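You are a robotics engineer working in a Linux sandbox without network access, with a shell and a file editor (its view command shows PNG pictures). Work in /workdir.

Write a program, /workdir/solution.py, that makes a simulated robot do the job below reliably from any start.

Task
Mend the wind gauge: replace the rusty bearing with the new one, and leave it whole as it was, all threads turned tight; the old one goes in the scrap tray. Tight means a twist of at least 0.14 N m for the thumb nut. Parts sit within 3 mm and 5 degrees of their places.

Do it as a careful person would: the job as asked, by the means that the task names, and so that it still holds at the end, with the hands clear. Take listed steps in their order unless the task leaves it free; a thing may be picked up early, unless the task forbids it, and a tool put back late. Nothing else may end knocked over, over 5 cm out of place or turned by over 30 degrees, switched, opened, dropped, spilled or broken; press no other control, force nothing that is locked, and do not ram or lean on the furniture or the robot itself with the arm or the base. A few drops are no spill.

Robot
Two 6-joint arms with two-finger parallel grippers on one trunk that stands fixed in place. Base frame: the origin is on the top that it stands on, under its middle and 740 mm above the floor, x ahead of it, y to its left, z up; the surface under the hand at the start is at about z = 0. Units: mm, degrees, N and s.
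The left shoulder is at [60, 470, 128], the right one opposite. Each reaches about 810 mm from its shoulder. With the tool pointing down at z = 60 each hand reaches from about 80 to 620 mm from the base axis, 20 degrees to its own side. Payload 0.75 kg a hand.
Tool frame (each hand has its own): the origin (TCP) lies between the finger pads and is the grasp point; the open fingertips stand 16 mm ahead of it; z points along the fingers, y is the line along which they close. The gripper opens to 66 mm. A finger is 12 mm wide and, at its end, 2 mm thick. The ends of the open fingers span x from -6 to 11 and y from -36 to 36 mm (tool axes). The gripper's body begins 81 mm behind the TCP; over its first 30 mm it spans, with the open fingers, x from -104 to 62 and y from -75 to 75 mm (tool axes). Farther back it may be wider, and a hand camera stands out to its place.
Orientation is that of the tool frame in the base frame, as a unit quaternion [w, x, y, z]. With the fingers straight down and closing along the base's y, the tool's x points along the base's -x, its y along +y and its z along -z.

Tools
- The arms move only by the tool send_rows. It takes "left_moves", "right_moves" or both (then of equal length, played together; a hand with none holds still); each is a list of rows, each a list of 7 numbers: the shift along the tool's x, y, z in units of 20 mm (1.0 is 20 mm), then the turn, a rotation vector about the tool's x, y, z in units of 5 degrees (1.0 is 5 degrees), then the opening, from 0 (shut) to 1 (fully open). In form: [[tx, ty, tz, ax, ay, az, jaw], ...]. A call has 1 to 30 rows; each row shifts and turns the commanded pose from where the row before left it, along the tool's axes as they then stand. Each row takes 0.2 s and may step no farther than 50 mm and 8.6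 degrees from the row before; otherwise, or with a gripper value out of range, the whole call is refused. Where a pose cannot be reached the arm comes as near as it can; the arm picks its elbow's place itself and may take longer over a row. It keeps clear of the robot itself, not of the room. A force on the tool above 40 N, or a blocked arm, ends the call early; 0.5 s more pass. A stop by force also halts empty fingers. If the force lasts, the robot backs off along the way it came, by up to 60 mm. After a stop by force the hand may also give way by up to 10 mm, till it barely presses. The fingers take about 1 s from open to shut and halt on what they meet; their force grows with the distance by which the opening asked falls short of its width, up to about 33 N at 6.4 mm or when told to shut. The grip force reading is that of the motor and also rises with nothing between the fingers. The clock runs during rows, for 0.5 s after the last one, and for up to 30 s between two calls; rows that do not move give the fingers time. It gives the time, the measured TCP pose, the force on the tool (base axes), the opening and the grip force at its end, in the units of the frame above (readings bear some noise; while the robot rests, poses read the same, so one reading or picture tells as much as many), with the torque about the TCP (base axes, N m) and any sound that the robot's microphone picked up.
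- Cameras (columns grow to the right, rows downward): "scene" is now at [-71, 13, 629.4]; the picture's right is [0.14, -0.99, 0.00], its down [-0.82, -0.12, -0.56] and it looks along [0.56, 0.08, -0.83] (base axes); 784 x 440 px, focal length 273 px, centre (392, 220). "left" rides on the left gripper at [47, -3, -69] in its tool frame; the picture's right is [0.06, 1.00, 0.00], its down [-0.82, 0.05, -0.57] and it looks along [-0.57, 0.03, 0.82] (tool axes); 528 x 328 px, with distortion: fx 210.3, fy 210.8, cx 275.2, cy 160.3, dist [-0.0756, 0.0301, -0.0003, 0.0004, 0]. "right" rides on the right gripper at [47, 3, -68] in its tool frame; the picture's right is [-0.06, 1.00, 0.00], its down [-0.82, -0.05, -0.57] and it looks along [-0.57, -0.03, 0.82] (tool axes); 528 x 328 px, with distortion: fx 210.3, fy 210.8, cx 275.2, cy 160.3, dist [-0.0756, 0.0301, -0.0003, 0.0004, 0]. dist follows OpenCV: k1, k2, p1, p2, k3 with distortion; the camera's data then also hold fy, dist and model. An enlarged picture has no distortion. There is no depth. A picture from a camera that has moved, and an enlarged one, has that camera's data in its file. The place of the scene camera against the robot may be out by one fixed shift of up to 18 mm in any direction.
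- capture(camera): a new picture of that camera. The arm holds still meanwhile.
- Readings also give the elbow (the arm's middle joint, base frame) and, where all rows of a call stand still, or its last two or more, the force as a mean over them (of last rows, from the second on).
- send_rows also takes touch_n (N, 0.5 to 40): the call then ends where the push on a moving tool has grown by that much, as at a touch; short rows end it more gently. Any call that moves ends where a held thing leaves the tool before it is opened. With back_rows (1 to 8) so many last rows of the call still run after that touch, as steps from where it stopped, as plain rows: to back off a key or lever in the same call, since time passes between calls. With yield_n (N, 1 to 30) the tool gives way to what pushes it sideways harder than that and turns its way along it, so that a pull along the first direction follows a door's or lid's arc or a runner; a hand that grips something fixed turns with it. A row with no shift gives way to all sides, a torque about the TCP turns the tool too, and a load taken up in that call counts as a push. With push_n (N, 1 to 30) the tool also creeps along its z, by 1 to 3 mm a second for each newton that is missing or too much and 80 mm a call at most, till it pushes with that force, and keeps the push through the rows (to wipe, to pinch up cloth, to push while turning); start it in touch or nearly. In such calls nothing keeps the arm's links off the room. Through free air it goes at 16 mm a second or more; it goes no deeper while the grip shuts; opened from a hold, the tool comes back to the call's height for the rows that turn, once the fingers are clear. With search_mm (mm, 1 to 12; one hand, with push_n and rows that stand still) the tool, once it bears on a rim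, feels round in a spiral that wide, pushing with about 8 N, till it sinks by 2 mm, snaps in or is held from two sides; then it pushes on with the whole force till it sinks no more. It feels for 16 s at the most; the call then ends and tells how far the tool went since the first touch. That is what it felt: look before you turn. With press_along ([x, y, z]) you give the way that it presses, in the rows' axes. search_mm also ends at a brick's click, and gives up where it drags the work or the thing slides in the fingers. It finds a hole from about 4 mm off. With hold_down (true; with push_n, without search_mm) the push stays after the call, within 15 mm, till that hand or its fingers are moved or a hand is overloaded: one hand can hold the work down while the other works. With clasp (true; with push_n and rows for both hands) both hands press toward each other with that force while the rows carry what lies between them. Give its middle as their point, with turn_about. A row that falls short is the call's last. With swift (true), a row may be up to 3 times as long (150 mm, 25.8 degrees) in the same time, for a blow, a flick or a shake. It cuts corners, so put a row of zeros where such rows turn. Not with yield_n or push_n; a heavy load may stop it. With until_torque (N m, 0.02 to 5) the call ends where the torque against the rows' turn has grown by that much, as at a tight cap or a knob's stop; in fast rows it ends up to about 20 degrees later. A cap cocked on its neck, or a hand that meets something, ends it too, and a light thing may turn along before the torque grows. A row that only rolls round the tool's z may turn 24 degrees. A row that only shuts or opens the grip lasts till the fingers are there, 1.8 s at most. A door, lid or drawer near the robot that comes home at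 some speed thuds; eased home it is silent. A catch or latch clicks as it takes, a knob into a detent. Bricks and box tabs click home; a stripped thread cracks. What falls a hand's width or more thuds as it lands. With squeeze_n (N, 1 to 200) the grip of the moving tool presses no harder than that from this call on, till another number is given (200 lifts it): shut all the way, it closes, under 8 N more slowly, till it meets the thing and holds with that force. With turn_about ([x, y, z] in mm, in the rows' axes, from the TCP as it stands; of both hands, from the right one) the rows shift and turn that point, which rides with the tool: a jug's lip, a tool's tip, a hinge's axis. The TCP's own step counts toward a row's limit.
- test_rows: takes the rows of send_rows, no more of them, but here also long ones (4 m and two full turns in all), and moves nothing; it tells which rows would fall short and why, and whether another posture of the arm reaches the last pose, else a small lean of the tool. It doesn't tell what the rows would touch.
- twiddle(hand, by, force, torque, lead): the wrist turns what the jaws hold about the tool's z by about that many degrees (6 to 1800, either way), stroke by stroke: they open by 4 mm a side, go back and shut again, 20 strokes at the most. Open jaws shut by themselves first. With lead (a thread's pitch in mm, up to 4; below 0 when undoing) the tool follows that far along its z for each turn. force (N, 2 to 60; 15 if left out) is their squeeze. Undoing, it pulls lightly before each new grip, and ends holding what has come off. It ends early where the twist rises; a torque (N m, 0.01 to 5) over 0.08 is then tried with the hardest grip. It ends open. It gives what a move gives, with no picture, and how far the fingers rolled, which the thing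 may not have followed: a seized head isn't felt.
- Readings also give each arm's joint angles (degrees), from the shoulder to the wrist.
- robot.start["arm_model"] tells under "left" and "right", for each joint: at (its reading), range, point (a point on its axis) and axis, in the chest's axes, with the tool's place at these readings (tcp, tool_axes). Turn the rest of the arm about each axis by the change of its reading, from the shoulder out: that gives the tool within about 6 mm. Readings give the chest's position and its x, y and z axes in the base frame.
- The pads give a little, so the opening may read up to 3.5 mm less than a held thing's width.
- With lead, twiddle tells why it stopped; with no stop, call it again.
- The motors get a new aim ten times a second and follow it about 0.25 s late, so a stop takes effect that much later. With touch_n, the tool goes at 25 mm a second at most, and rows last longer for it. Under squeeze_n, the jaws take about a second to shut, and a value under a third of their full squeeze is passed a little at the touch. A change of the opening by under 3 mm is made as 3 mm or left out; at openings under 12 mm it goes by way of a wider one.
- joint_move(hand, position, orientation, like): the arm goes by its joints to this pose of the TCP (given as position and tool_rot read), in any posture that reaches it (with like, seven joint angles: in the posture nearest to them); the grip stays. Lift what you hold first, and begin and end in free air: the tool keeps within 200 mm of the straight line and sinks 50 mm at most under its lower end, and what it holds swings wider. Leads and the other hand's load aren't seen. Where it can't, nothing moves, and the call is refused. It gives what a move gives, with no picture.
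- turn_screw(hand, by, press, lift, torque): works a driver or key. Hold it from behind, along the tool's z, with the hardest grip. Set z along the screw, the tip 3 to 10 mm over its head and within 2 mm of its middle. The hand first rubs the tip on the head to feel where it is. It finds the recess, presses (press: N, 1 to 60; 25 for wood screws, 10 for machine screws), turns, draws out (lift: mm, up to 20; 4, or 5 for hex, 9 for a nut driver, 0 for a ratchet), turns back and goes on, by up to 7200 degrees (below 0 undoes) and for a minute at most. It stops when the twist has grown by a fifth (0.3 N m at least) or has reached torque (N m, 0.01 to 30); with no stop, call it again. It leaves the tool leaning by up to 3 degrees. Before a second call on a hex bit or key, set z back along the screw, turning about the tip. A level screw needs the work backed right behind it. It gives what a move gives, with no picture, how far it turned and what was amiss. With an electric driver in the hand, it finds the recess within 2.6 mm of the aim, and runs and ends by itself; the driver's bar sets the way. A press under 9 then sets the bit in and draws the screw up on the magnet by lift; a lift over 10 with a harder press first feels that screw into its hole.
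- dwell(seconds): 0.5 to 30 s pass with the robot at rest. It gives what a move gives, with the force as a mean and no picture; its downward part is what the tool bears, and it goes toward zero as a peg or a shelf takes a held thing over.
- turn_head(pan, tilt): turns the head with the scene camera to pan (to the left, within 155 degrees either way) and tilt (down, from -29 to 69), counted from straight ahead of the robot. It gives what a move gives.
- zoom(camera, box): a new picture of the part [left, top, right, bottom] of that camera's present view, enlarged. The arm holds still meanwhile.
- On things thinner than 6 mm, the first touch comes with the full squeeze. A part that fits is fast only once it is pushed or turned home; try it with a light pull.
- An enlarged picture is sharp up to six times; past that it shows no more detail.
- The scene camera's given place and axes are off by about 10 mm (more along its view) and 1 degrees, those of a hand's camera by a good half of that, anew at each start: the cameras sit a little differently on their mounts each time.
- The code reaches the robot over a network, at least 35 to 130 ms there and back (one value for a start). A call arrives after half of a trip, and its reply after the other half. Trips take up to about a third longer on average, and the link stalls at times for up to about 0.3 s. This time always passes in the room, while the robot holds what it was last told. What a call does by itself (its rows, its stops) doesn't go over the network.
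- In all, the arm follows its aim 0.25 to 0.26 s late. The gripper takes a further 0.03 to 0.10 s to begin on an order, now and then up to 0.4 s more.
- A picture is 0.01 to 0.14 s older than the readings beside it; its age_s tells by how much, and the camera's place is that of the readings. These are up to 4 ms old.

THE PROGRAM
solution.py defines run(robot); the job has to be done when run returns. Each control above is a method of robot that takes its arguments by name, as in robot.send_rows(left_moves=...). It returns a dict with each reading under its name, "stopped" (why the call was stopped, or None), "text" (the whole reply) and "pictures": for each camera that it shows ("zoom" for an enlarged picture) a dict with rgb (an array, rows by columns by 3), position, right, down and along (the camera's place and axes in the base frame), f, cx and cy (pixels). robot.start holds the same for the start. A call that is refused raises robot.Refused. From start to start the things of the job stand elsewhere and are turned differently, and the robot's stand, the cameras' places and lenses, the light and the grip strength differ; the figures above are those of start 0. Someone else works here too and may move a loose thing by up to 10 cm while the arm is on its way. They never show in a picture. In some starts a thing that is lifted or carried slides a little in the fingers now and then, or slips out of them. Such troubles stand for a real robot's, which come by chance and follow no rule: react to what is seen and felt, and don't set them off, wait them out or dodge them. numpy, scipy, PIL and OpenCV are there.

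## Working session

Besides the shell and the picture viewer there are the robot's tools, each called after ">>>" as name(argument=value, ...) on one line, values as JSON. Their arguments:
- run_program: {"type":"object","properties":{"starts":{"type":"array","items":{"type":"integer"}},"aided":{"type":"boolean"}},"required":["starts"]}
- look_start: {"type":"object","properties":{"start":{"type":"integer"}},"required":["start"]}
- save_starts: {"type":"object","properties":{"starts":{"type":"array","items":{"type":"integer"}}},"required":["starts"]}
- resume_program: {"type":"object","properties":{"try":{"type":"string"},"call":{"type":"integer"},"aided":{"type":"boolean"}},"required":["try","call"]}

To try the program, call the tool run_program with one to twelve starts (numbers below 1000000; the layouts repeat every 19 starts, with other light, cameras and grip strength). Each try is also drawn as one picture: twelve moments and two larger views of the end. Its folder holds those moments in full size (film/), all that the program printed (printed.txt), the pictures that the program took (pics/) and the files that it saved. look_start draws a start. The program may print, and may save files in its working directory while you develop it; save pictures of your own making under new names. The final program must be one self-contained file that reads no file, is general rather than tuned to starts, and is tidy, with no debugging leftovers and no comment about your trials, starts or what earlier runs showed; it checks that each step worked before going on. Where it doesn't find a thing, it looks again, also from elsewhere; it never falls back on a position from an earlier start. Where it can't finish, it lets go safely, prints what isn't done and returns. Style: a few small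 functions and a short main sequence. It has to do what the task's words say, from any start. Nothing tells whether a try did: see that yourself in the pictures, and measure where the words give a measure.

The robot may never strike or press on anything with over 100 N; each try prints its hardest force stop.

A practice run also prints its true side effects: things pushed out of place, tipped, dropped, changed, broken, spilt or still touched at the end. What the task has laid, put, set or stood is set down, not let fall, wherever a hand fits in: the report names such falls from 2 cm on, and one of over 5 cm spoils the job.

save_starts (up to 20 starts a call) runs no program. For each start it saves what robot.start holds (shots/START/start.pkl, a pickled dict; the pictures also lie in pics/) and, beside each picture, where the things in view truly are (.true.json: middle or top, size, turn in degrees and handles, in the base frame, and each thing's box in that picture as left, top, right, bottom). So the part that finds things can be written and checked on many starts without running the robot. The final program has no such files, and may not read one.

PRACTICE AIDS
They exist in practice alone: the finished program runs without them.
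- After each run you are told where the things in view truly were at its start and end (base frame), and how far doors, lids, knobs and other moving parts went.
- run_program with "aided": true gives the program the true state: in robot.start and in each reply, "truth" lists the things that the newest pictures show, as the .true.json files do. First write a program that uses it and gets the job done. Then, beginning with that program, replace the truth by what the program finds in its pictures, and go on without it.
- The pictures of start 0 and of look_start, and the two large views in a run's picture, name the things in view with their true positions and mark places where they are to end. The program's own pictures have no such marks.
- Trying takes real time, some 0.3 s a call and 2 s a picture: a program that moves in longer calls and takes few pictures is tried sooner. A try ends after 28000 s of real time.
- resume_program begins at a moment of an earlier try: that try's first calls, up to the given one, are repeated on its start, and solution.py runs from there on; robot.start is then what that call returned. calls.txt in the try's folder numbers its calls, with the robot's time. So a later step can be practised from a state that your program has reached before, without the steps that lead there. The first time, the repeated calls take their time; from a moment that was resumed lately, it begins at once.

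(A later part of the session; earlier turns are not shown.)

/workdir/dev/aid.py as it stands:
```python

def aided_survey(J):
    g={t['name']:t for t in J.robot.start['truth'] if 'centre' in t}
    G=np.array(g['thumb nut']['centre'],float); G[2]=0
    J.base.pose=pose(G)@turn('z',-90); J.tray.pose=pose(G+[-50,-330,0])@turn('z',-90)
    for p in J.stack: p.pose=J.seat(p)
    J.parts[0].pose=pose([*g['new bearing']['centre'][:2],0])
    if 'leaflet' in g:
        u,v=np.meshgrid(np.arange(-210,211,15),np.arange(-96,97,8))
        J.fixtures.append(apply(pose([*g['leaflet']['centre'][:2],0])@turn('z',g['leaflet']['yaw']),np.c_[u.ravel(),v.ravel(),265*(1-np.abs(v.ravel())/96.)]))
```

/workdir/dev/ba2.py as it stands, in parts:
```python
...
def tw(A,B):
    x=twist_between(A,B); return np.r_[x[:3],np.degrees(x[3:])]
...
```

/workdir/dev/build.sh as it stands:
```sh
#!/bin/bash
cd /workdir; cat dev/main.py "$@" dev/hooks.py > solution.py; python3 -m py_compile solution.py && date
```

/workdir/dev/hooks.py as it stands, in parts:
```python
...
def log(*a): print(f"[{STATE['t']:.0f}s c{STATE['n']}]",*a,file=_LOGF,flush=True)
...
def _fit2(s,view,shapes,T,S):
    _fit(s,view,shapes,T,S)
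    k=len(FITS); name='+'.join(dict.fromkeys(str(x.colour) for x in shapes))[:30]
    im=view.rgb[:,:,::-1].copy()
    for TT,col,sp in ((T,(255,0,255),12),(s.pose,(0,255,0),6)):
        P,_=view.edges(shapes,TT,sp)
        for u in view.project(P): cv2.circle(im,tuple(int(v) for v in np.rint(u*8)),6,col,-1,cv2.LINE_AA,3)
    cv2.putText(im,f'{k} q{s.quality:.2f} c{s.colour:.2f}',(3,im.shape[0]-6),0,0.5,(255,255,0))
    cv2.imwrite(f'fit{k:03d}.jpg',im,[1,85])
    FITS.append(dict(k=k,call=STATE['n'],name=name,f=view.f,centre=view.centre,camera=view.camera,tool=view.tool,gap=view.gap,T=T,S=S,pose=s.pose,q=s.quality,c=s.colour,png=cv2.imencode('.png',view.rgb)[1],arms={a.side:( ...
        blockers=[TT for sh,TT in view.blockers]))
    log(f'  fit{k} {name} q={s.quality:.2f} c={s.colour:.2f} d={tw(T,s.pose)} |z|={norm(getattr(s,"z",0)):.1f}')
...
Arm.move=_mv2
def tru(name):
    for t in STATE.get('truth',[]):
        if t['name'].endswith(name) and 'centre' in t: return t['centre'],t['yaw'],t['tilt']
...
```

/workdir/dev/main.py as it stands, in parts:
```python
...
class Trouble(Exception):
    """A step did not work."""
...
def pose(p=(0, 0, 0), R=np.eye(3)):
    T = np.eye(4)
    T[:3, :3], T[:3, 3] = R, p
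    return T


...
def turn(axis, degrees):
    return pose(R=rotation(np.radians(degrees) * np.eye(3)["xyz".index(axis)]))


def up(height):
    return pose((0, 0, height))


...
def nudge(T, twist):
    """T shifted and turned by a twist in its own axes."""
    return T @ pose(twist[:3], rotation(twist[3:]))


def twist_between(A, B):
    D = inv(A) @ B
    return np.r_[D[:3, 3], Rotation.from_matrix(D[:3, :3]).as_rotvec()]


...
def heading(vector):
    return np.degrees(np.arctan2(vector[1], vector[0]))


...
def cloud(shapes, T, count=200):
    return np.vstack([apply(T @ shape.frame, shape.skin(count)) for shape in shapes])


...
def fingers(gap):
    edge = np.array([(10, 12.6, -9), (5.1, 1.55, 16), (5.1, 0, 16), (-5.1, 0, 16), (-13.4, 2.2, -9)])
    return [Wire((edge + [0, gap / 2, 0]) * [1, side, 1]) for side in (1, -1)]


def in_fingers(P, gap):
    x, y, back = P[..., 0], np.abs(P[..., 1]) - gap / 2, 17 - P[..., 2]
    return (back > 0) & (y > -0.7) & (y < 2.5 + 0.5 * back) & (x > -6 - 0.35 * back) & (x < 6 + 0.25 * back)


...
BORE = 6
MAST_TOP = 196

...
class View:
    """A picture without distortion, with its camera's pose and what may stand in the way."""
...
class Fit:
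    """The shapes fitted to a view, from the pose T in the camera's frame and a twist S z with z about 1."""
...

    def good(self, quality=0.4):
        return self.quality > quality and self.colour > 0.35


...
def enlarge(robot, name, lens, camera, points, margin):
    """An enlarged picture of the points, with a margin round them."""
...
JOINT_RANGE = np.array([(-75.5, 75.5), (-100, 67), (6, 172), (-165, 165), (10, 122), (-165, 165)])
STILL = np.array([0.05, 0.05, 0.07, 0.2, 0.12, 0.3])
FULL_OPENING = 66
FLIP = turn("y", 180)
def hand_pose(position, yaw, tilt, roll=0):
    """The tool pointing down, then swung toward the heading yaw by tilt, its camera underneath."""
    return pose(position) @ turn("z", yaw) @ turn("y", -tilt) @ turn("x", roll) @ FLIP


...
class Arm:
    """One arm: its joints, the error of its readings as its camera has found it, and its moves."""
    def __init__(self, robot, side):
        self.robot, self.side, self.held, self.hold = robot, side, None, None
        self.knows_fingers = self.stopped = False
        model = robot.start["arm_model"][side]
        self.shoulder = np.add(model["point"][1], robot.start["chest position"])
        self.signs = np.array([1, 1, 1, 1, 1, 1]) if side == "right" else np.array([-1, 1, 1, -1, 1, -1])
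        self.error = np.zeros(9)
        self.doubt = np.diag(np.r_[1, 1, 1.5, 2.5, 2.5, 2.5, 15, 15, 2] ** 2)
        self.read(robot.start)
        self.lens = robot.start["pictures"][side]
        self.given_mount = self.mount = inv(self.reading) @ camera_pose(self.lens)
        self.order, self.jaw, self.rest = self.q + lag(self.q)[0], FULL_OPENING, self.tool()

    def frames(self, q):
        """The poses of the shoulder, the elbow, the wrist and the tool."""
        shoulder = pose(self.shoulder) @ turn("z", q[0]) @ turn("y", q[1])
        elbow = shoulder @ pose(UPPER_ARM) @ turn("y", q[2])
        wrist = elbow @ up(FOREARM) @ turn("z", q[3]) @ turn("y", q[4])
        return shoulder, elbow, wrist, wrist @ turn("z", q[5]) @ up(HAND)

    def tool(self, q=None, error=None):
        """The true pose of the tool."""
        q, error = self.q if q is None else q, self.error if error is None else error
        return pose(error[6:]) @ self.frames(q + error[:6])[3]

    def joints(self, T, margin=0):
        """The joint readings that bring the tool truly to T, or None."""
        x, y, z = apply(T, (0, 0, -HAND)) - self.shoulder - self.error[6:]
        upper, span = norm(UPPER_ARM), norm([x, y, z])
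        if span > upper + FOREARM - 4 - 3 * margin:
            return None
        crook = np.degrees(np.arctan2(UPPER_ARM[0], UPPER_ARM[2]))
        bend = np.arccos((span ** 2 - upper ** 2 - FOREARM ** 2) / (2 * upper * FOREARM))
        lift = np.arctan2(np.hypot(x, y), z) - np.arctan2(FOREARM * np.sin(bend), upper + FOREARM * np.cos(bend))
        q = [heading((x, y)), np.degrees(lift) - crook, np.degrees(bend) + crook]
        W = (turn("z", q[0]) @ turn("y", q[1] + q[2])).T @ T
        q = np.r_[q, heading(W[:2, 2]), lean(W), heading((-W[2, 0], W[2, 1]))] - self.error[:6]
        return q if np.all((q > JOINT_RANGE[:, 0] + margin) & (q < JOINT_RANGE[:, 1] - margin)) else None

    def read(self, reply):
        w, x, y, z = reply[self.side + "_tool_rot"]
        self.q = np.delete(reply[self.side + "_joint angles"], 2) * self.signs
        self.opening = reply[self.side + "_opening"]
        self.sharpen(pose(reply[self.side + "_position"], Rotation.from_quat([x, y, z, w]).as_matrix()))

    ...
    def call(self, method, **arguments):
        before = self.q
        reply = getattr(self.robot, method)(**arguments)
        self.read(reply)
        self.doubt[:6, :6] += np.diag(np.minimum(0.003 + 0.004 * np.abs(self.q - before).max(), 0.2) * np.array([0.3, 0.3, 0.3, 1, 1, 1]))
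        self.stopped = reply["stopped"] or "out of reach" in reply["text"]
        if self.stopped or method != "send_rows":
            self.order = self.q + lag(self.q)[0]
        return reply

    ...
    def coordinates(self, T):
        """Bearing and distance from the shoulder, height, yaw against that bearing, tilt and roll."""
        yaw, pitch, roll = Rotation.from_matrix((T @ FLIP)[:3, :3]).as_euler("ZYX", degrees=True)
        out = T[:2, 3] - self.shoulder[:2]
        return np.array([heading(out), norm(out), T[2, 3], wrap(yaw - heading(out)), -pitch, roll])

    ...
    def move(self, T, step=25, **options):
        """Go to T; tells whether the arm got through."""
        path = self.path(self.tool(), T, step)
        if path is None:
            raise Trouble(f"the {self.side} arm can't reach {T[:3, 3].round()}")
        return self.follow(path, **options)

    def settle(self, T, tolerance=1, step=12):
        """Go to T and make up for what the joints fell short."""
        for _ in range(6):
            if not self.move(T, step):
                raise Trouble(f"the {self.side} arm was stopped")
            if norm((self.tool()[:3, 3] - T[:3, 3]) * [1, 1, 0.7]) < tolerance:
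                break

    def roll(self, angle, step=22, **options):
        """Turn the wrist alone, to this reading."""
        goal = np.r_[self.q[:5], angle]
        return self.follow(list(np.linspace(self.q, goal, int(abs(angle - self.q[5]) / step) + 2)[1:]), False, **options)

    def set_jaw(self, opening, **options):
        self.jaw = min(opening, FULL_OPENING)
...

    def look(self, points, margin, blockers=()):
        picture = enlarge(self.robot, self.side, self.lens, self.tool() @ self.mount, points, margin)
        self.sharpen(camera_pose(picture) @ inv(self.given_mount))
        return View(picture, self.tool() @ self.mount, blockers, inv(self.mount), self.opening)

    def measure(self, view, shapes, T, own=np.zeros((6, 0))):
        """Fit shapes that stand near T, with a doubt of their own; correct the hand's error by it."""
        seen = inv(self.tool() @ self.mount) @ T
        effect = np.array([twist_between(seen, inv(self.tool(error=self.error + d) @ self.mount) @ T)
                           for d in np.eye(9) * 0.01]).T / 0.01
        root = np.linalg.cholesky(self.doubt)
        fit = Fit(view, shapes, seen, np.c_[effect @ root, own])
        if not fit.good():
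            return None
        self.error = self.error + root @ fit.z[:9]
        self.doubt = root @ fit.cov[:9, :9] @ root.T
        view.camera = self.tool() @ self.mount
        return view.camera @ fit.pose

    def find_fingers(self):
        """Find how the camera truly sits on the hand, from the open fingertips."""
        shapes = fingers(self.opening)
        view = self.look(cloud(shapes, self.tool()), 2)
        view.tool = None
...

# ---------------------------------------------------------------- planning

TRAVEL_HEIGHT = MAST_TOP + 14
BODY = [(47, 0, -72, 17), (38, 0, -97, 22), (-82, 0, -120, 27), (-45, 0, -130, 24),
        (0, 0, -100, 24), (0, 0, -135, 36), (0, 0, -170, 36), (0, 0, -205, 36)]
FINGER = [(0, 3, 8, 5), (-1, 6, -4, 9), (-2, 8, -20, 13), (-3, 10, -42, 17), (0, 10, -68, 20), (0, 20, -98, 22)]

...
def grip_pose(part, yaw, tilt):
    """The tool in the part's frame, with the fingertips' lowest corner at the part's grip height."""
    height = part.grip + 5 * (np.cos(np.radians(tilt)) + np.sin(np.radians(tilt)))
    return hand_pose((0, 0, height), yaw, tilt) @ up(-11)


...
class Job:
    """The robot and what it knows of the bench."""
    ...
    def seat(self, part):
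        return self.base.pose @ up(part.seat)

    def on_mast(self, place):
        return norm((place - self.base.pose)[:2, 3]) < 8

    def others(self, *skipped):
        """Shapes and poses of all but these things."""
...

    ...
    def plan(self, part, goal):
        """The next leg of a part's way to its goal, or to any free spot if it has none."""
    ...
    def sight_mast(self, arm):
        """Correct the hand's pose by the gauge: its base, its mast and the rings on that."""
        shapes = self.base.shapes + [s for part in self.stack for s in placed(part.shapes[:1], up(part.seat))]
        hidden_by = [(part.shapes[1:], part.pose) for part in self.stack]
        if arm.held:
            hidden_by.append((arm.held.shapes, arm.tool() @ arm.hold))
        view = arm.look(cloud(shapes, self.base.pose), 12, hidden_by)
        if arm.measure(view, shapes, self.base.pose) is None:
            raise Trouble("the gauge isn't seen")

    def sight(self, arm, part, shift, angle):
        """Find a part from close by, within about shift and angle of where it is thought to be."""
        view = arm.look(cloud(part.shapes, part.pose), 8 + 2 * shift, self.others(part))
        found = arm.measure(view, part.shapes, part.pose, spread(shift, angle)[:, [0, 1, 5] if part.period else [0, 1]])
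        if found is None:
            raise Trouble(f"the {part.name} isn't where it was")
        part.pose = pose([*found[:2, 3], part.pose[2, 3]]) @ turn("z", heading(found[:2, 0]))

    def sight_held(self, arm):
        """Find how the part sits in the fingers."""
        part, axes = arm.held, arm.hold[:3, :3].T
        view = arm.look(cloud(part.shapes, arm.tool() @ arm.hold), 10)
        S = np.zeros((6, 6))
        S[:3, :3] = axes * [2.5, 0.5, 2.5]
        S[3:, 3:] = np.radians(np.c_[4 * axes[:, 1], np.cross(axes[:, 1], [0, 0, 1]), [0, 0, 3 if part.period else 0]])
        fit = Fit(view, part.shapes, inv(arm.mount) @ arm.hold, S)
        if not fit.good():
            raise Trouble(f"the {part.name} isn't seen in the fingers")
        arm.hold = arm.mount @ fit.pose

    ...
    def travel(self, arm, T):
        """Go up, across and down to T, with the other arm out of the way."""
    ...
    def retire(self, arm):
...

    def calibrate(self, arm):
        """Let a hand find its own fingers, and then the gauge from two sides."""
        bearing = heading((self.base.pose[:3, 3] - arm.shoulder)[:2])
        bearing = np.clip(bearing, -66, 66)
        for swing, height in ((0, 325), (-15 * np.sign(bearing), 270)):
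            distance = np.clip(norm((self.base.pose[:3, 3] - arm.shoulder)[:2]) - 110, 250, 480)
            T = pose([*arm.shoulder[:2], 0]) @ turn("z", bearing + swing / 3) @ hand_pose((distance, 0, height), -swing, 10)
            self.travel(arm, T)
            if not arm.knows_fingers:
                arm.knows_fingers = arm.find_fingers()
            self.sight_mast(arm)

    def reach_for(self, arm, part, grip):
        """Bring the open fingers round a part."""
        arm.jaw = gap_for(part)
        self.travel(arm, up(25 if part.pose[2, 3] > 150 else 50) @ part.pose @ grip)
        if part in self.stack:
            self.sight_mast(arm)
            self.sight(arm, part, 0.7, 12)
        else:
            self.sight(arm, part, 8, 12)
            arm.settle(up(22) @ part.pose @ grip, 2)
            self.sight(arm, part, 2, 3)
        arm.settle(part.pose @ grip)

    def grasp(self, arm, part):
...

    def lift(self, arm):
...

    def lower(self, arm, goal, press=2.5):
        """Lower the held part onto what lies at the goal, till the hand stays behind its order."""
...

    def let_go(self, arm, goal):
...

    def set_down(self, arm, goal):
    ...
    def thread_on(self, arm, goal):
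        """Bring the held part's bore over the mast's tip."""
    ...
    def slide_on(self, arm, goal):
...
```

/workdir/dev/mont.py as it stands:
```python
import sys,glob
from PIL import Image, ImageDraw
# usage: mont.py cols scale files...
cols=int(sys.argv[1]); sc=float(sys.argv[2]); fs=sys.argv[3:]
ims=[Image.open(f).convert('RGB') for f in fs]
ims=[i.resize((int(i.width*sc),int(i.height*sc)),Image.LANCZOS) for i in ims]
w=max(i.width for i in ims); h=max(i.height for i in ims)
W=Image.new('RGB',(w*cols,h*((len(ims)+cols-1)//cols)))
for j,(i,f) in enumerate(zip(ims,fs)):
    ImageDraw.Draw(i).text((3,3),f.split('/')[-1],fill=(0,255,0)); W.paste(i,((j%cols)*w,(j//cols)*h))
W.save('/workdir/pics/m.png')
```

View /workdir/pics/m.png

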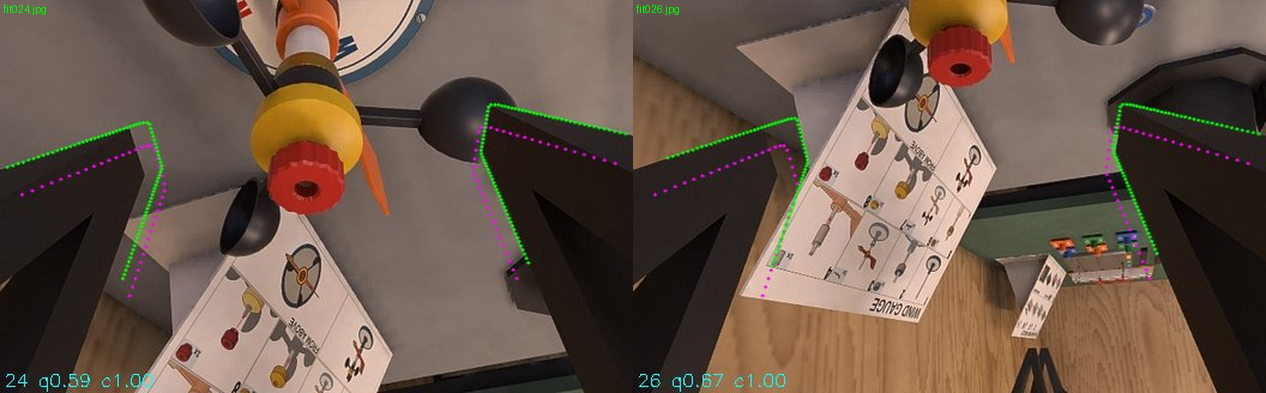

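```bash
cd /workdir
python3 - <<'E'
s=open('dev/main.py').read()
def rep(a,b,n=1):
    global s
    assert s.count(a)>=1,a
    s=s.replace(a,b)
rep('''    edge = np.array([(10, 12.6, -9), (5.1, 1.55, 16), (5.1, 0, 16), (-5.1, 0, 16), (-13.4, 2.2, -9)])''','''    edge = np.array([(12.5, 12.6, -9), (7.6, 1.55, 16), (7.6, 0, 16), (-2.6, 0, 16), (-10.9, 2.2, -9)])''')
rep('(x > -6 - 0.35 * back) & (x < 6 + 0.25 * back)','(x > -3.5 - 0.35 * back) & (x < 8.5 + 0.25 * back)')
rep('MAST_TOP = 196','MAST_TOP = 192')
rep('''        self.error = np.zeros(9)
        self.doubt = np.diag(np.r_[1, 1, 1.5, 2.5, 2.5, 2.5, 15, 15, 2] ** 2)
''','''        self.error = np.zeros(15)
        self.doubt = np.diag(np.r_[1, 1, 1.5, 2.5, 2.5, 2.5, 15, 15, 2, 4, 4, 7, np.radians([0.6] * 3)] ** 2)
''')
rep('self.given_mount = self.mount = inv(self.reading)','self.given_mount = inv(self.reading)')
rep('''        return pose(error[6:]) @ self.frames(q + error[:6])[3]
''','''        return pose(error[6:9]) @ self.frames(q + error[:6])[3]

    def mount(self, error=None):
        """The true pose of the camera on the tool."""
        return nudge(self.given_mount, (self.error if error is None else error)[9:])
''')
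rep('''    def tool(self, q=None, error=None):
        """The true pose of the tool."""
        q, error = self.q if q is None else q, self.error if error is None else error
        return pose(error[6:9]) @ self.frames(q + error[:6])[3]
''','''    def tool(self, error=None):
        """The true pose of the tool."""
        error = self.error if error is None else error
        return pose(error[6:9]) @ self.frames(self.q + error[:6])[3]
''')
rep('self.shoulder - self.error[6:]','self.shoulder - self.error[6:9]')
rep('''        self.doubt[:6, :6] += np.diag(np.minimum(0.003 + 0.004 * np.abs(self.q - before).max(), 0.2) * np.array([0.3, 0.3, 0.3, 1, 1, 1]))
''','''        self.doubt += np.diag(DRIFT ** 2) * min(0.03 + np.abs(self.q - before).max() / 30, 1)
''')
rep('''STILL = np''','''DRIFT = np.r_[0.05, 0.1, 0.1, 0.1, 0.1, 0.1, 0.6, 0.6, 0.6, np.zeros(6)]
STILL = np''')
a=s.index('    def look(self, points'); b=s.index('# ---------------------------------------------------------------- planning')
s=s[:a]+'''    def look(self, points, margin, blockers=()):
        picture = enlarge(self.robot, self.side, self.lens, self.tool() @ self.mount(), points, margin)
        return View(picture, self.tool() @ self.mount(), blockers, inv(self.mount()), self.opening)

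    def learn(self, view, shapes, expected, quality):
        """Fit shapes that the camera should see at expected(error), and correct the error by that."""
        seen = expected(self.error)
        effect = np.array([twist_between(seen, expected(self.error + d)) for d in np.eye(15) * 1e-3]).T / 1e-3
        root = np.linalg.cholesky(self.doubt)
        fit = Fit(view, shapes, seen, effect @ root)
        if fit.good(quality):
            self.error, self.doubt = self.error + root @ fit.z, root @ fit.cov @ root.T
        return fit.good(quality)

    def find_fingers(self):
        """Find how the camera truly sits on the hand, from the open fingertips."""
        shapes = fingers(self.opening)
        view = self.look(cloud(shapes, self.tool()), 2)
        view.tool = None
        return self.learn(view, shapes, lambda error: inv(self.mount(error)), 0.85)


'''+s[b:]
rep('''FINGER = [(0, 3, 8, 5), (-1, 6, -4, 9), (-2, 8, -20, 13), (-3, 10, -42, 17),''','''FINGER = [(2, 3, 8, 5), (1, 6, -4, 9), (0, 8, -20, 13), (0, 10, -42, 17),''')
rep('''yaw, tilt) @ up(-11)''','''yaw, tilt) @ pose((-min(tilt / 8, 2.5), 0, -11))''')
rep('''        if arm.measure(view, shapes, self.base.pose) is None:''','''        if not arm.learn(view, shapes, lambda error: inv(arm.tool(error) @ arm.mount(error)) @ self.base.pose, 0.4):''')
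a=s.index('    def sight(self, arm'); b=s.index('    def sight_held')
s=s[:a]+'''    def sight(self, arm, part, shift, angle):
        """Find a part from close by, within about shift and angle of where it is thought to be."""
        view = arm.look(cloud(part.shapes, part.pose), 8 + 2 * shift, self.others(part))
        S = np.diag([shift, shift, min(shift, 2), *np.radians([0.3, 0.3, angle if part.period else 0])])
        fit = Fit(view, part.shapes, inv(view.camera) @ part.pose, S)
        if not fit.good():
            raise Trouble(f"the {part.name} isn't where it was")
        found = view.camera @ fit.pose
        part.pose = pose(found[:3, 3]) @ turn("z", heading(found[:2, 0]))

'''+s[b:]
rep('inv(arm.mount) @ arm.hold','inv(arm.mount()) @ arm.hold'); rep('arm.hold = arm.mount @ fit.pose','arm.hold = arm.mount() @ fit.pose')
a=s.index('    def calibrate'); b=s.index('    def reach_for')
s=s[:a]+'''    def calibrate(self, arm):
        """Let a hand find its own fingers, and the gauge from several sides."""
        bearing, distance = arm.coordinates(self.base.pose @ FLIP)[:2]
        for swing, back, height, tilt in ((0, 110, 325, 10), (-50, 60, 280, 0), (50, 60, 280, 10), (0, 90, 250, 30)):
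            spot = self.base.pose[:3, 3] - back * turn("z", bearing + swing)[:3, 0] + [0, 0, height]
            poses = (hand_pose(spot + k * (arm.rest[:3, 3] - spot) * [1, 1, 0], bearing + swing, tilt) for k in np.arange(0, 1, 0.04))
            self.travel(arm, next(T for T in poses if arm.joints(T, 5) is not None))
            arm.knows_fingers = arm.knows_fingers or arm.find_fingers()
            self.sight_mast(arm)

'''+s[b:]
s+='''
    # ------------------------------------------------------------ the nut

    def regrip_nut(self, arm, nut, wrist):
        """With the fingers open, wind the wrist back and take hold of the nut on its axis."""
        arm.roll(wrist)
        yaw = heading(-arm.tool()[:2, 0]) - heading(nut.pose[:2, 0])
        arm.settle(nut.pose @ grip_pose(nut, yaw, 0))
        self.grasp(arm, nut)

    def release_nut(self, arm, nut, height):
        arm.held, nut.pose = None, self.base.pose @ up(height)
        arm.set_jaw(nut.width + 10)

    def nut_comes_up(self, arm):
        """Pull lightly; tells whether the nut comes along."""
        before = arm.tool()
        arm.move(up(8) @ before, 4, free=False)
        return arm.tool()[2, 3] - before[2, 3] > 3

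    def unscrew(self, arm, nut, grip):
        self.reach_for(arm, nut, grip)
        for _ in range(14):
            height = nut.pose[2, 3]
            self.regrip_nut(arm, nut, STROKE / 2)
            arm.move(up(2) @ arm.tool(), free=False)
            arm.roll(-STROKE / 2)
            if self.nut_comes_up(arm):
                return
            self.release_nut(arm, nut, min(height + PITCH * STROKE / 360, MAST_TOP))
        raise Trouble("the nut doesn't come off")

    def twist(self, arm):
        """The torque with which the wrist turns clockwise."""
        return abs(arm.torque @ arm.tool()[:3, 2])

    def screw_on(self, arm, nut):
        yaw = arm.coordinates(self.base.pose @ FLIP)[0] + STROKE / 2
        goal = pose(self.seat(nut)[:3, 3]) @ turn("z", yaw - heading(-inv(arm.hold)[:2, 0]))
        self.thread_on(arm, goal)
        self.lower(arm, up(MAST_TOP - nut.seat) @ goal)
        height = MAST_TOP
        for _ in range(14):
            start = arm.q[5]
            arm.move(up(-2) @ arm.tool(), free=False)
            if not arm.roll(STROKE / 2, 10, until_torque=0.12):
                break
            if height == MAST_TOP and self.nut_comes_up(arm):
                raise Trouble("the nut doesn't take the thread")
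            height = max(height - PITCH * (arm.q[5] - start) / 360, nut.seat)
            self.release_nut(arm, nut, height)
            self.regrip_nut(arm, nut, -STROKE / 2)
        self.release_nut(arm, nut, nut.seat)
        arm.roll(-40)
        arm.roll(-30)
        idle = self.twist(arm)
        self.regrip_nut(arm, nut, -25)
        for _ in range(20):
            arm.roll(arm.q[5] + 4)
            if self.twist(arm) - idle > 0.26:
                break
        self.let_go(arm, self.seat(nut))
        self.stack.append(nut)
'''
rep('''TRAVEL_HEIGHT =''','''PITCH, STROKE = 1.25, 300
TRAVEL_HEIGHT =''')
rep('''        self.opening = reply[self.side + "_opening"]
''','''        self.opening, self.torque = reply[self.side + "_opening"], np.array(reply[self.side + "_wrist_torque"])
''')
rep('''    def good(self, quality=0.4):
        return self.quality > quality and self.colour > 0.35''','''    def good(self, quality=0.2):
        return self.quality > quality and self.colour > 0.15''')
open('dev/main.py','w').write(s)
h=open('dev/hooks.py').read()
h=h.replace('a.mount.copy()','a.mount()')
h=h.replace('''def tru(name):''','''_rl=Arm.roll
def _rl2(s,*a,**k):
    r=_rl(s,*a,**k); l=STATE['last']; log(f"  roll {s.q[5]:.1f} z {s.tool()[2,3]:.1f} o{s.opening} F {l[s.side+'_contact_force']} Tz {s.torque@s.tool()[:3,2]:.2f}", '' if r else 'STOPPED'); return r
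Arm.roll=_rl2
def _logged(cls,name):
    f=getattr(cls,name)
    def g(s,*a,**k):
        log('>',name,*[getattr(x,'name',getattr(x,'side','')) for x in a]); return f(s,*a,**k)
    setattr(cls,name,g)
for _n in ('calibrate','reach_for','grasp','lift','lower','let_go','set_down','thread_on','slide_on','unscrew','screw_on','retire_'):
    if hasattr(Job,_n): _logged(Job,_n)
def tru(name):''')
open('dev/hooks.py','w').write(h)
E
cat > dev/e6.py <<'E'

def run(robot):
    J=Job(robot); aided_survey(J); nut=J.parts[-1]; new,old=J.parts[:2]; done=set()
    def go(part,goal):
        arm,grip,to=J.plan(part,goal); log('====',part.name,arm.side,to[:3,3])
        if arm not in done: J.calibrate(arm); done.add(arm); log('err',arm.error)
        if part is nut and goal is None: J.unscrew(arm,nut,grip)
        else: J.reach_for(arm,part,grip); log('truth',tru(part.name),part.pose[:3,3],heading(part.pose[:2,0])); J.grasp(arm,part)
        log('gap',arm.opening); J.lift(arm)
        if part is nut and goal is None: arm.roll(0)
        J.sight_held(arm); log('hold',tw(inv(grip),arm.hold))
        if J.on_mast(to): J.screw_on(arm,nut) if part is nut else J.slide_on(arm,to)
        else: J.set_down(arm,to)
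        log('truth',tru(part.name),part.pose[:3,3],heading(part.pose[:2,0]))
        return goal is None or norm((to-goal)[:3,3])<1
    for part in J.parts[:1:-1]: go(part,None)
    while not go(old,J.tray.pose@up(4)): pass
    for part in [new]+J.parts[2:]:
        while not go(part,J.seat(part)): pass
    for a in J.arms: J.retire(a)
E
dev/build.sh dev/aid.py dev/e6.py
```

```text
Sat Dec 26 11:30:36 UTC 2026
```

>>> run_program(starts=[4], aided=true)

```text
start 4: the program ran to its end; ended at 308 s after 193 calls; force stops 0; side effects: none; picture: runs/011_start4/film.png
truly, at the start (base frame, mm): new bearing middle [185.0, 314.0, 7.0], turned -170.0 degrees; wind vane middle [276.0, 116.0, 97.0], turned -90.0 degrees; long spacer middle [276.0, 110.0, 114.0], turned -90.0 degrees; brass bush middle [276.0, 110.0, 136.0], turned -90.0 degrees; cup rotor middle [274.0, 95.0, 162.0], turned -90.0 degrees; rain hood middle [276.0, 110.0, 174.0], turned -90.0 degrees; thumb nut middle [276.0, 110.0, 192.0], turned -90.0 degrees; rusty bearing middle [276.0, 110.0, 67.0], turned -90.0 degrees; scrap tray top [226.0, -220.0, 4.0], turned -90.0 degrees; leaflet middle [478.0, 513.0, 133.0], turned -87.0 degrees; scrap tray middle [226.0, -220.0, 15.0], turned -90.0 degrees
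truly, at the end (base frame, mm): new bearing middle [185.0, 314.0, 7.0], turned -170.0 degrees; wind vane middle [178.0, -62.0, 23.0], turned -162.0 degrees; long spacer middle [171.0, 211.0, 16.0], turned -100.0 degrees; brass bush middle [319.0, 329.0, 6.0], turned -81.0 degrees; cup rotor middle [464.0, 76.0, 20.0], turned -105.0 degrees; rain hood middle [441.0, 209.0, 8.0], turned -104.0 degrees; thumb nut middle [352.0, 239.0, 9.0], turned -146.0 degrees; rusty bearing middle [276.0, 110.0, 67.0], turned -90.0 degrees; scrap tray top [226.0, -220.0, 4.0], turned -90.0 degrees; scrap tray middle [226.0, -220.0, 15.0], turned -90.0 degrees
in travel
    self.retire(other)
    ~~~~~~~~~~~^^^^^^^
  File "solution.py", line 733, in retire
    arm.move(hand_pose(apply(pose([*arm.shoulder[:2], 0]) @ turn("z", bearing), (min(distance, 300), 0, 325)), bearing, 0))
    ~~~~~~~~^^^^^^^^^^^^^^^^^^^^^^^^^^^^^^^^^^^^^^^^^^^^^^^^^^^^^^^^^^^^^^^^^^^^^^^^^^^^^^^^^^^^^^^^^^^^^^^^^^^^^^^^^^^^^^^
  File "solution.py", line 952, in _mv2
    r=_mv(s,T,*a,**k); l=STATE['last']
  File "solution.py", line 519, in move
    raise Trouble(f"the {self.side} arm can't reach {T[:3, 3].round()}")
<run_path>.Trouble: the left arm can't reach [122. 176. 325.]
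```

```bash
cd /workdir; grep -vE "move l|roll " runs/011_start4/log.txt | grep -vE "> (lower|let_go|lift|grasp|reach_for)" | cut -c1-170 | head -90
```

```text
[0s c0] ==== nut left [350. 240.   0.]
[0s c0] > calibrate left
[4s c2]   fit0 None q=0.99 c=1.00 d=[-4.7   0.4  -3.03 -0.01  0.18  0.19] |z|=1.5
[4s c3]   fit1 blue+white+steel+rust+orange+b q=0.75 c=0.73 d=[ 8.76 19.86  4.13  3.5  -0.16 -0.7 ] |z|=1.7
[8s c5]   fit2 blue+white+steel+rust+orange+b q=0.80 c=0.62 d=[ 0.09 -0.19  0.03  0.25  0.06  0.73] |z|=1.1
[14s c7]   fit3 blue+white+steel+rust+orange+b q=0.82 c=0.71 d=[-0.08  0.5   1.   -0.11 -0.11 -0.25] |z|=1.5
[19s c9]   fit4 blue+white+steel+rust+orange+b q=0.82 c=0.77 d=[ 0.61  0.72  0.78  0.12 -0.01 -0.18] |z|=0.9
[19s c9] err [ 0.54  0.34 -0.09 -2.86  2.07 -0.79  8.58  5.14  0.72 -0.07 -6.06 -0.28 -0.01 -0.   -0.  ]
[19s c9] > unscrew left nut 
[23s c11]   fit5 blue+white+steel+rust+orange+b q=0.77 c=0.68 d=[-0.55 -0.8   0.02 -0.06  0.07  0.  ] |z|=0.8
[23s c12]   fit6 red q=0.50 c=0.58 d=[-0.43 -0.61 -0.33  0.02 -0.01 -0.  ] |z|=1.2
[140s c79] gap 26.4
[143s c82]   fit7 red q=0.50 c=0.64 d=[-0.69 -1.49 -1.63  1.56 -0.72 -0.01] |z|=1.1
[143s c82] hold [  0.58   0.68  -2.35   1.67   1.82 159.69]
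[143s c82] > set_down left 
[151s c85]   fit8 red q=0.48 c=0.73 d=[-0.16 -0.35 -0.41 -0.24  0.09  0.  ] |z|=0.2
[158s c91]   fit9 red q=0.44 c=0.72 d=[ 1.17  2.06 -0.88 -0.01  0.01 -0.  ] |z|=0.9
[158s c91] truth ([352.0, 239.0, 9.0], -146.0, 0) [352.24 239.21  -0.88] -80.00000047018918
[158s c91] ==== hood left [440. 210.   0.]
[170s c96]   fit10 blue+white+steel+rust+orange+b q=0.79 c=0.64 d=[ 0.45  0.36 -0.04  0.06  0.01 -0.03] |z|=0.2
[170s c97]   fit11 yellow q=0.72 c=0.84 d=[ 0.12  0.18  0.11 -0.07  0.03  0.  ] |z|=0.4
[176s c101] truth ([276.0, 110.0, 174.0], -90.0, 0) [276.18 109.88 166.11] -90.00001561567767
[178s c102] gap 40.7
[180s c104]   fit12 yellow q=0.59 c=0.81 d=[-0.01  0.35  0.12 -0.39  0.12 -0.  ] |z|=0.4
[180s c104] hold [-0.33 -0.22 -0.39 -0.49  0.26 -0.29]
[180s c104] > set_down left 
[185s c107]   fit13 yellow q=0.61 c=0.77 d=[-0.01  0.02 -0.02  0.   -0.04 -0.  ] |z|=0.1
[192s c113]   fit14 yellow q=0.73 c=0.73 d=[ 0.87  1.88 -0.84 -0.07  0.05  0.  ] |z|=0.9
[192s c113] truth ([441.0, 209.0, 8.0], -104.0, 0) [441.7  208.82  -0.84] -100.00003075744635
[192s c113] ==== rotor left [470.  90.   0.]
[199s c117]   fit15 blue+white+steel+rust+orange+b q=0.75 c=0.63 d=[ 0.24 -0.05 -0.12  0.07 -0.08 -0.01] |z|=0.5
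[199s c118]   fit16 black+cup q=0.41 c=0.74 d=[ 0.22  0.4   0.26  0.01 -0.01  3.41] |z|=0.8
[205s c121] truth ([274.0, 95.0, 162.0], -90.0, 0) [276.4  109.78 142.26] -86.59453845218567
[206s c122] gap 30.1
[208s c124]   fit17 black+cup q=0.47 c=0.82 d=[ 0.64  1.54 -0.42 -1.81  0.64 -5.18] |z|=2.0
[208s c124] hold [ 0.7   1.65  0.46 -1.71  0.68 -5.3 ]
[208s c124] > set_down left 
[214s c127]   fit18 black+cup q=0.35 c=0.85 d=[-0.09  0.   -0.22  1.49 -0.96 -7.81] |z|=2.7
[221s c133]   fit19 black+cup q=0.51 c=0.86 d=[ 0.44 -0.29 -2.22  0.02  0.04 -0.27] |z|=1.1
[221s c133] truth ([464.0, 76.0, 20.0], -105.0, 0) [469.64  89.61  -2.22] -100.26793828019575
[221s c133] ==== bush left [320. 330.   0.]
[228s c137]   fit20 blue+white+steel+rust+orange+b q=0.80 c=0.76 d=[-0.17  0.05 -0.07  0.08 -0.04 -0.04] |z|=0.5
[228s c138]   fit21 brass q=0.70 c=0.81 d=[ 0.24  0.   -0.2  -0.05  0.03 -0.  ] |z|=0.5
[231s c139] truth ([276.0, 110.0, 136.0], -90.0, 0) [276.   109.76 129.8 ] -90.00001513789576
[232s c140] gap 28.8
[234s c142]   fit22 brass q=0.54 c=0.92 d=[ 0.81  1.17  0.09 -2.22  1.72 -0.02] |z|=0.9
[234s c142] hold [ 0.69  1.03 -1.05 -2.24  2.18 -0.05]
[234s c142] > set_down left 
[240s c145]   fit23 brass q=0.42 c=0.95 d=[ 0.41  0.43 -0.68  1.92 -1.48  0.01] |z|=0.7
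[247s c151]   fit24 brass q=0.65 c=0.86 d=[ 0.5   1.36 -0.43 -0.05  0.03 -0.  ] |z|=0.6
[247s c151] truth ([319.0, 329.0, 6.0], -81.0, 0) [321.42 329.74  -0.43] -80.00001026706632
[247s c151] ==== spacer left [170. 210.   0.]
[254s c155]   fit25 blue+white+steel+rust+orange q=0.82 c=0.79 d=[ 0.4  -0.12  0.29  0.   -0.09  0.01] |z|=0.2
[254s c156]   fit26 white q=0.81 c=0.81 d=[ 0.05 -0.19  0.12 -0.05  0.04 -0.  ] |z|=0.4
[260s c160] truth ([276.0, 110.0, 114.0], -90.0, 0) [275.81 109.95  98.12] -90.00001517965318
[261s c161] gap 20.9
[264s c163]   fit27 white q=0.47 c=0.59 d=[ 1.63  1.27 -0.95  0.45 -0.29  0.  ] |z|=0.9
[264s c163] hold [ 1.57  1.22 -0.14  0.66 -0.18 -0.05]
[264s c163] > set_down left 
[269s c166]   fit28 white q=0.51 c=0.37 d=[ 0.54  0.33 -0.74 -1.51  1.98 -0.02] |z|=0.8
[274s c171]   fit29 white q=0.78 c=0.70 d=[-1.75  0.99  0.36 -0.04  0.05 -0.  ] |z|=0.7
[274s c171] truth ([171.0, 211.0, 16.0], -100.0, 0) [171.28 211.55   0.36] -100.00001924710583
[274s c171] ==== vane left [170. -60.   0.]
[282s c175]   fit30 blue+white+steel+rust+orange q=0.85 c=0.80 d=[ 0.7   0.5   0.27  0.01 -0.08  0.06] |z|=0.4
[282s c176]   fit31 orange+brass+None q=0.86 c=0.72 d=[-0.3  -0.31 -0.13  0.03  0.02 -0.63] |z|=0.7
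[288s c181] truth ([276.0, 116.0, 97.0], -90.0, 0) [275.69 110.3   73.87] -90.62634362797341
[290s c182] gap 30.8
[293s c184]   fit32 orange+brass+None q=0.50 c=0.92 d=[-0.33  0.14  1.56 -1.63  1.27  2.62] |z|=1.4
[293s c184] hold [-0.06  0.36  1.21 -1.3   1.28  2.19]
[293s c184] > set_down left 
[299s c187]   fit33 orange+brass+None q=0.60 c=0.66 d=[-0.25 -0.09  0.   -0.04  0.22  0.48] |z|=0.3
[305s c192]   fit34 orange+brass+None q=0.63 c=0.69 d=[ 1.71  1.48 -1.09 -0.02 -0.   -3.19] |z|=1.2
[305s c192] truth ([178.0, -62.0, 23.0], -162.0, 0) [168.9  -61.98  -1.09] -163.18502286387985
[305s c192] ==== rusty bearing right [ 226. -220.    4.]
[305s c192] > calibrate right
[308s c193] Traceback (most recent call last):
  File "solution.py", line 973, in run
    try: _run(Spy(robot))
         ~~~~^^^^^^^^^^^^
  File "solution.py", line 907, in run
    while not go(old,J.tray.pose@up(4)): pass
              ~~^^^^^^^^^^^^^^^^^^^^^^^
  File "solution.py", line 896, in go
    if arm not in done: J.calibrate(arm); done.add(arm); log('err',arm.error)
                        ~~~~~~~~~~~^^^^^
  File "solution.py", line 963, in g
    log('>',name,*[getattr(x,'name',getattr(x,'side','')) for x in a]); return f(s,*a,**k)
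                                                                               ~^^^^^^^^^^
  File "solution.py", line 742, in calibrate
    self.travel(arm, next(T for T in poses if arm.joints(T, 5) is not None))
```

```bash
cd /workdir; python3 dev/mont.py 4 0.75 runs/011_start4/fit00[5-9].jpg runs/011_start4/fit01[0-9].jpg runs/011_start4/fit020.jpg && echo ok
```

```text
ok
```

View /workdir/pics/m.png

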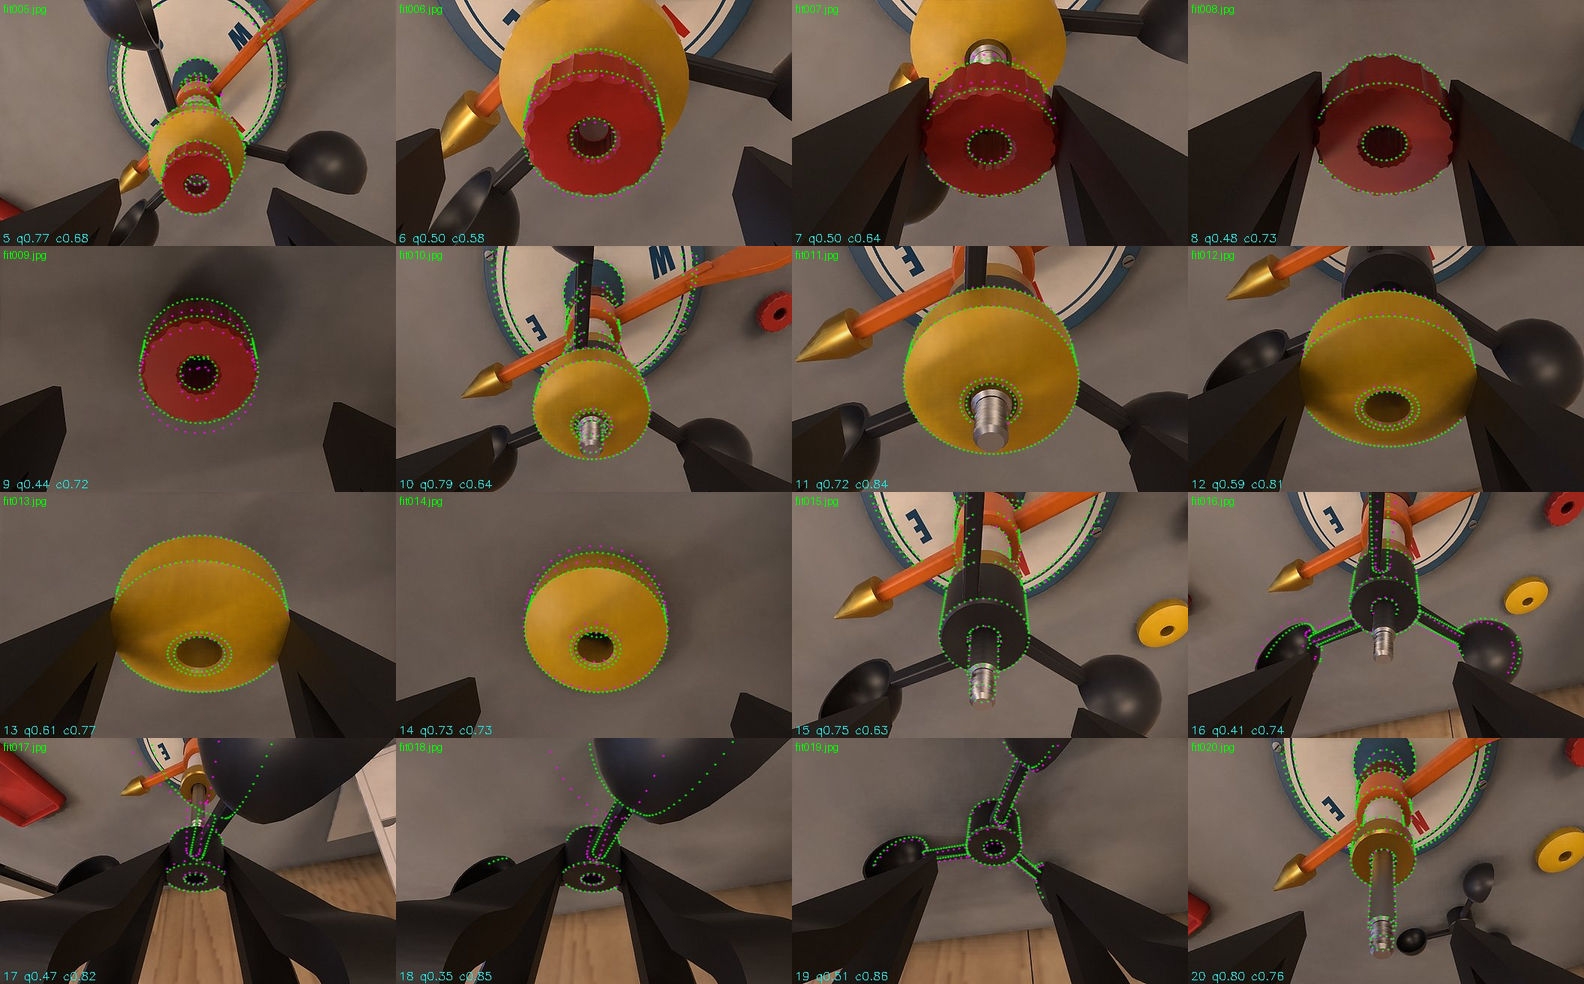

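```bash
cd /workdir; python3 dev/mont.py 4 0.75 runs/011_start4/fit02[1-9].jpg runs/011_start4/fit03[0-4].jpg && echo ok; grep -A12 "grasp left rotor" runs/011_start4/log.txt | cut -c1-200;  grep -A30 "set_down" runs/011_start4/log.txt | grep -A3 "> lower" | cut -c1-200
```

```text
ok
[205s c121] > grasp left rotor
[206s c122] gap 30.1
[206s c122] > lift left
[208s c123]   move l [-59.1 418.9 224.   32.5  19.9   0.1] miss [-0.48 -0.   -3.21] 0.1deg F [-0.9  0.2 -5.3] o30.1 
[208s c124]   fit17 black+cup q=0.47 c=0.82 d=[ 0.64  1.54 -0.42 -1.81  0.64 -5.18] |z|=2.0
[208s c124] hold [ 0.7   1.65  0.46 -1.71  0.68 -5.3 ]
[208s c124] > set_down left 
[212s c125]   move l [-42.9 555.3 224.    8.1  21.8   0.2] miss [ 1.18  0.23 -1.13] 0.2deg F [-11.6  11.1  -7.6] o30.1 
[214s c126]   move l [-42.9 555.3  51.    8.1  21.8   0.2] miss [-0.08 -0.95  3.26] 0.3deg F [ 2.5 -1.5  3.6] o30.1 
[214s c127]   fit18 black+cup q=0.35 c=0.85 d=[-0.09  0.   -0.22  1.49 -0.96 -7.81] |z|=2.7
[215s c128]   move l [-42.9 556.2  31.3  15.8  20.1   0.6] miss [-0.15 -0.81 -0.83] 0.3deg F [-9.3 10.6  0. ] o30.1 
[215s c128] > lower left 
[217s c129]   move l [-42.9 556.2  18.8  15.8  20.1   0.6] miss [ 0.15 -1.07  1.34] 0.5deg F [ 2.3 -1.3  3.2] o30.1 
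[153s c86] > lower left 
[154s c87]   move l [ -38.3  371.9   19.2 -161.4    1.5   -0.1] miss [ 0.95 -0.64  0.44] 0.2deg F [ 0.4 -1.6  4. ] o26.4 
[155s c88]   move l [ -38.3  371.9   15.2 -161.4    1.5   -0.1] miss [ 1.24 -0.89  3.95] 0.3deg F [ 0.1 -0.4 11.7] o26.4 
[155s c88] > let_go left 
--
[186s c108] > lower left 
[188s c109]   move l [-34.4 460.   17.2  -5.3  10.5   0. ] miss [ 0.47 -0.82  1.31] 0.1deg F [ 0.5 -1.5  4.3] o40.5 
[189s c110]   move l [-34.4 460.   13.2  -5.3  10.5   0. ] miss [ 1.74 -1.67  4.77] 0.5deg F [-0.5 -1.1  9.6] o40.0 
[189s c110] > let_go left 
--
[215s c128] > lower left 
[217s c129]   move l [-42.9 556.2  18.8  15.8  20.1   0.6] miss [ 0.15 -1.07  1.34] 0.5deg F [ 2.3 -1.3  3.2] o30.1 
[218s c130]   move l [-42.9 556.2  14.8  15.8  20.1   0.6] miss [ 0.16 -1.16  4.51] 0.5deg F [-0.1  0.7  4.5] o30.1 
[218s c130] > let_go left 
--
[241s c146] > lower left 
[243s c147]   move l [-28.2 292.3  19.   -1.6  15.7  -0.3] miss [ 1.52 -0.32  1.  ] 0.3deg F [ 2.  -0.3  7.1] o28.8 
[244s c148]   move l [-28.2 292.3  15.   -1.6  15.7  -0.3] miss [ 3.33 -1.51  4.77] 1.1deg F [-4.   2.  14.4] o28.8 
[244s c148] > let_go left 
--
[270s c167] > lower left 
[271s c168]   move l [-67.1 277.6  29.5   7.3  16.9  -0.5] miss [ 1.48 -1.    1.85] 0.4deg F [ 2.1 -0.4  9. ] o20.9 
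[271s c168] > let_go left 
[274s c170]   move l [-67.1 277.8  69.2   7.2  17.   -0.5] miss [ 0.31  2.43 -2.63] 0.4deg F [ 1.   1.5 -6.9] o45.8 
--
[301s c188] > lower left 
[302s c189]   move l [-78.  538.   19.8 -44.7  32.    0.1] miss [-0.72 -2.03  2.78] 0.6deg F [-2.1  0.2  6. ] o30.8 
[302s c189] > let_go left 
[305s c191]   move l [-77.9 539.1  59.9 -44.6  32.4   0. ] miss [-0.    0.49 -3.56] 0.4deg F [ 0.1  1.5 -6.6] o55.9 
```

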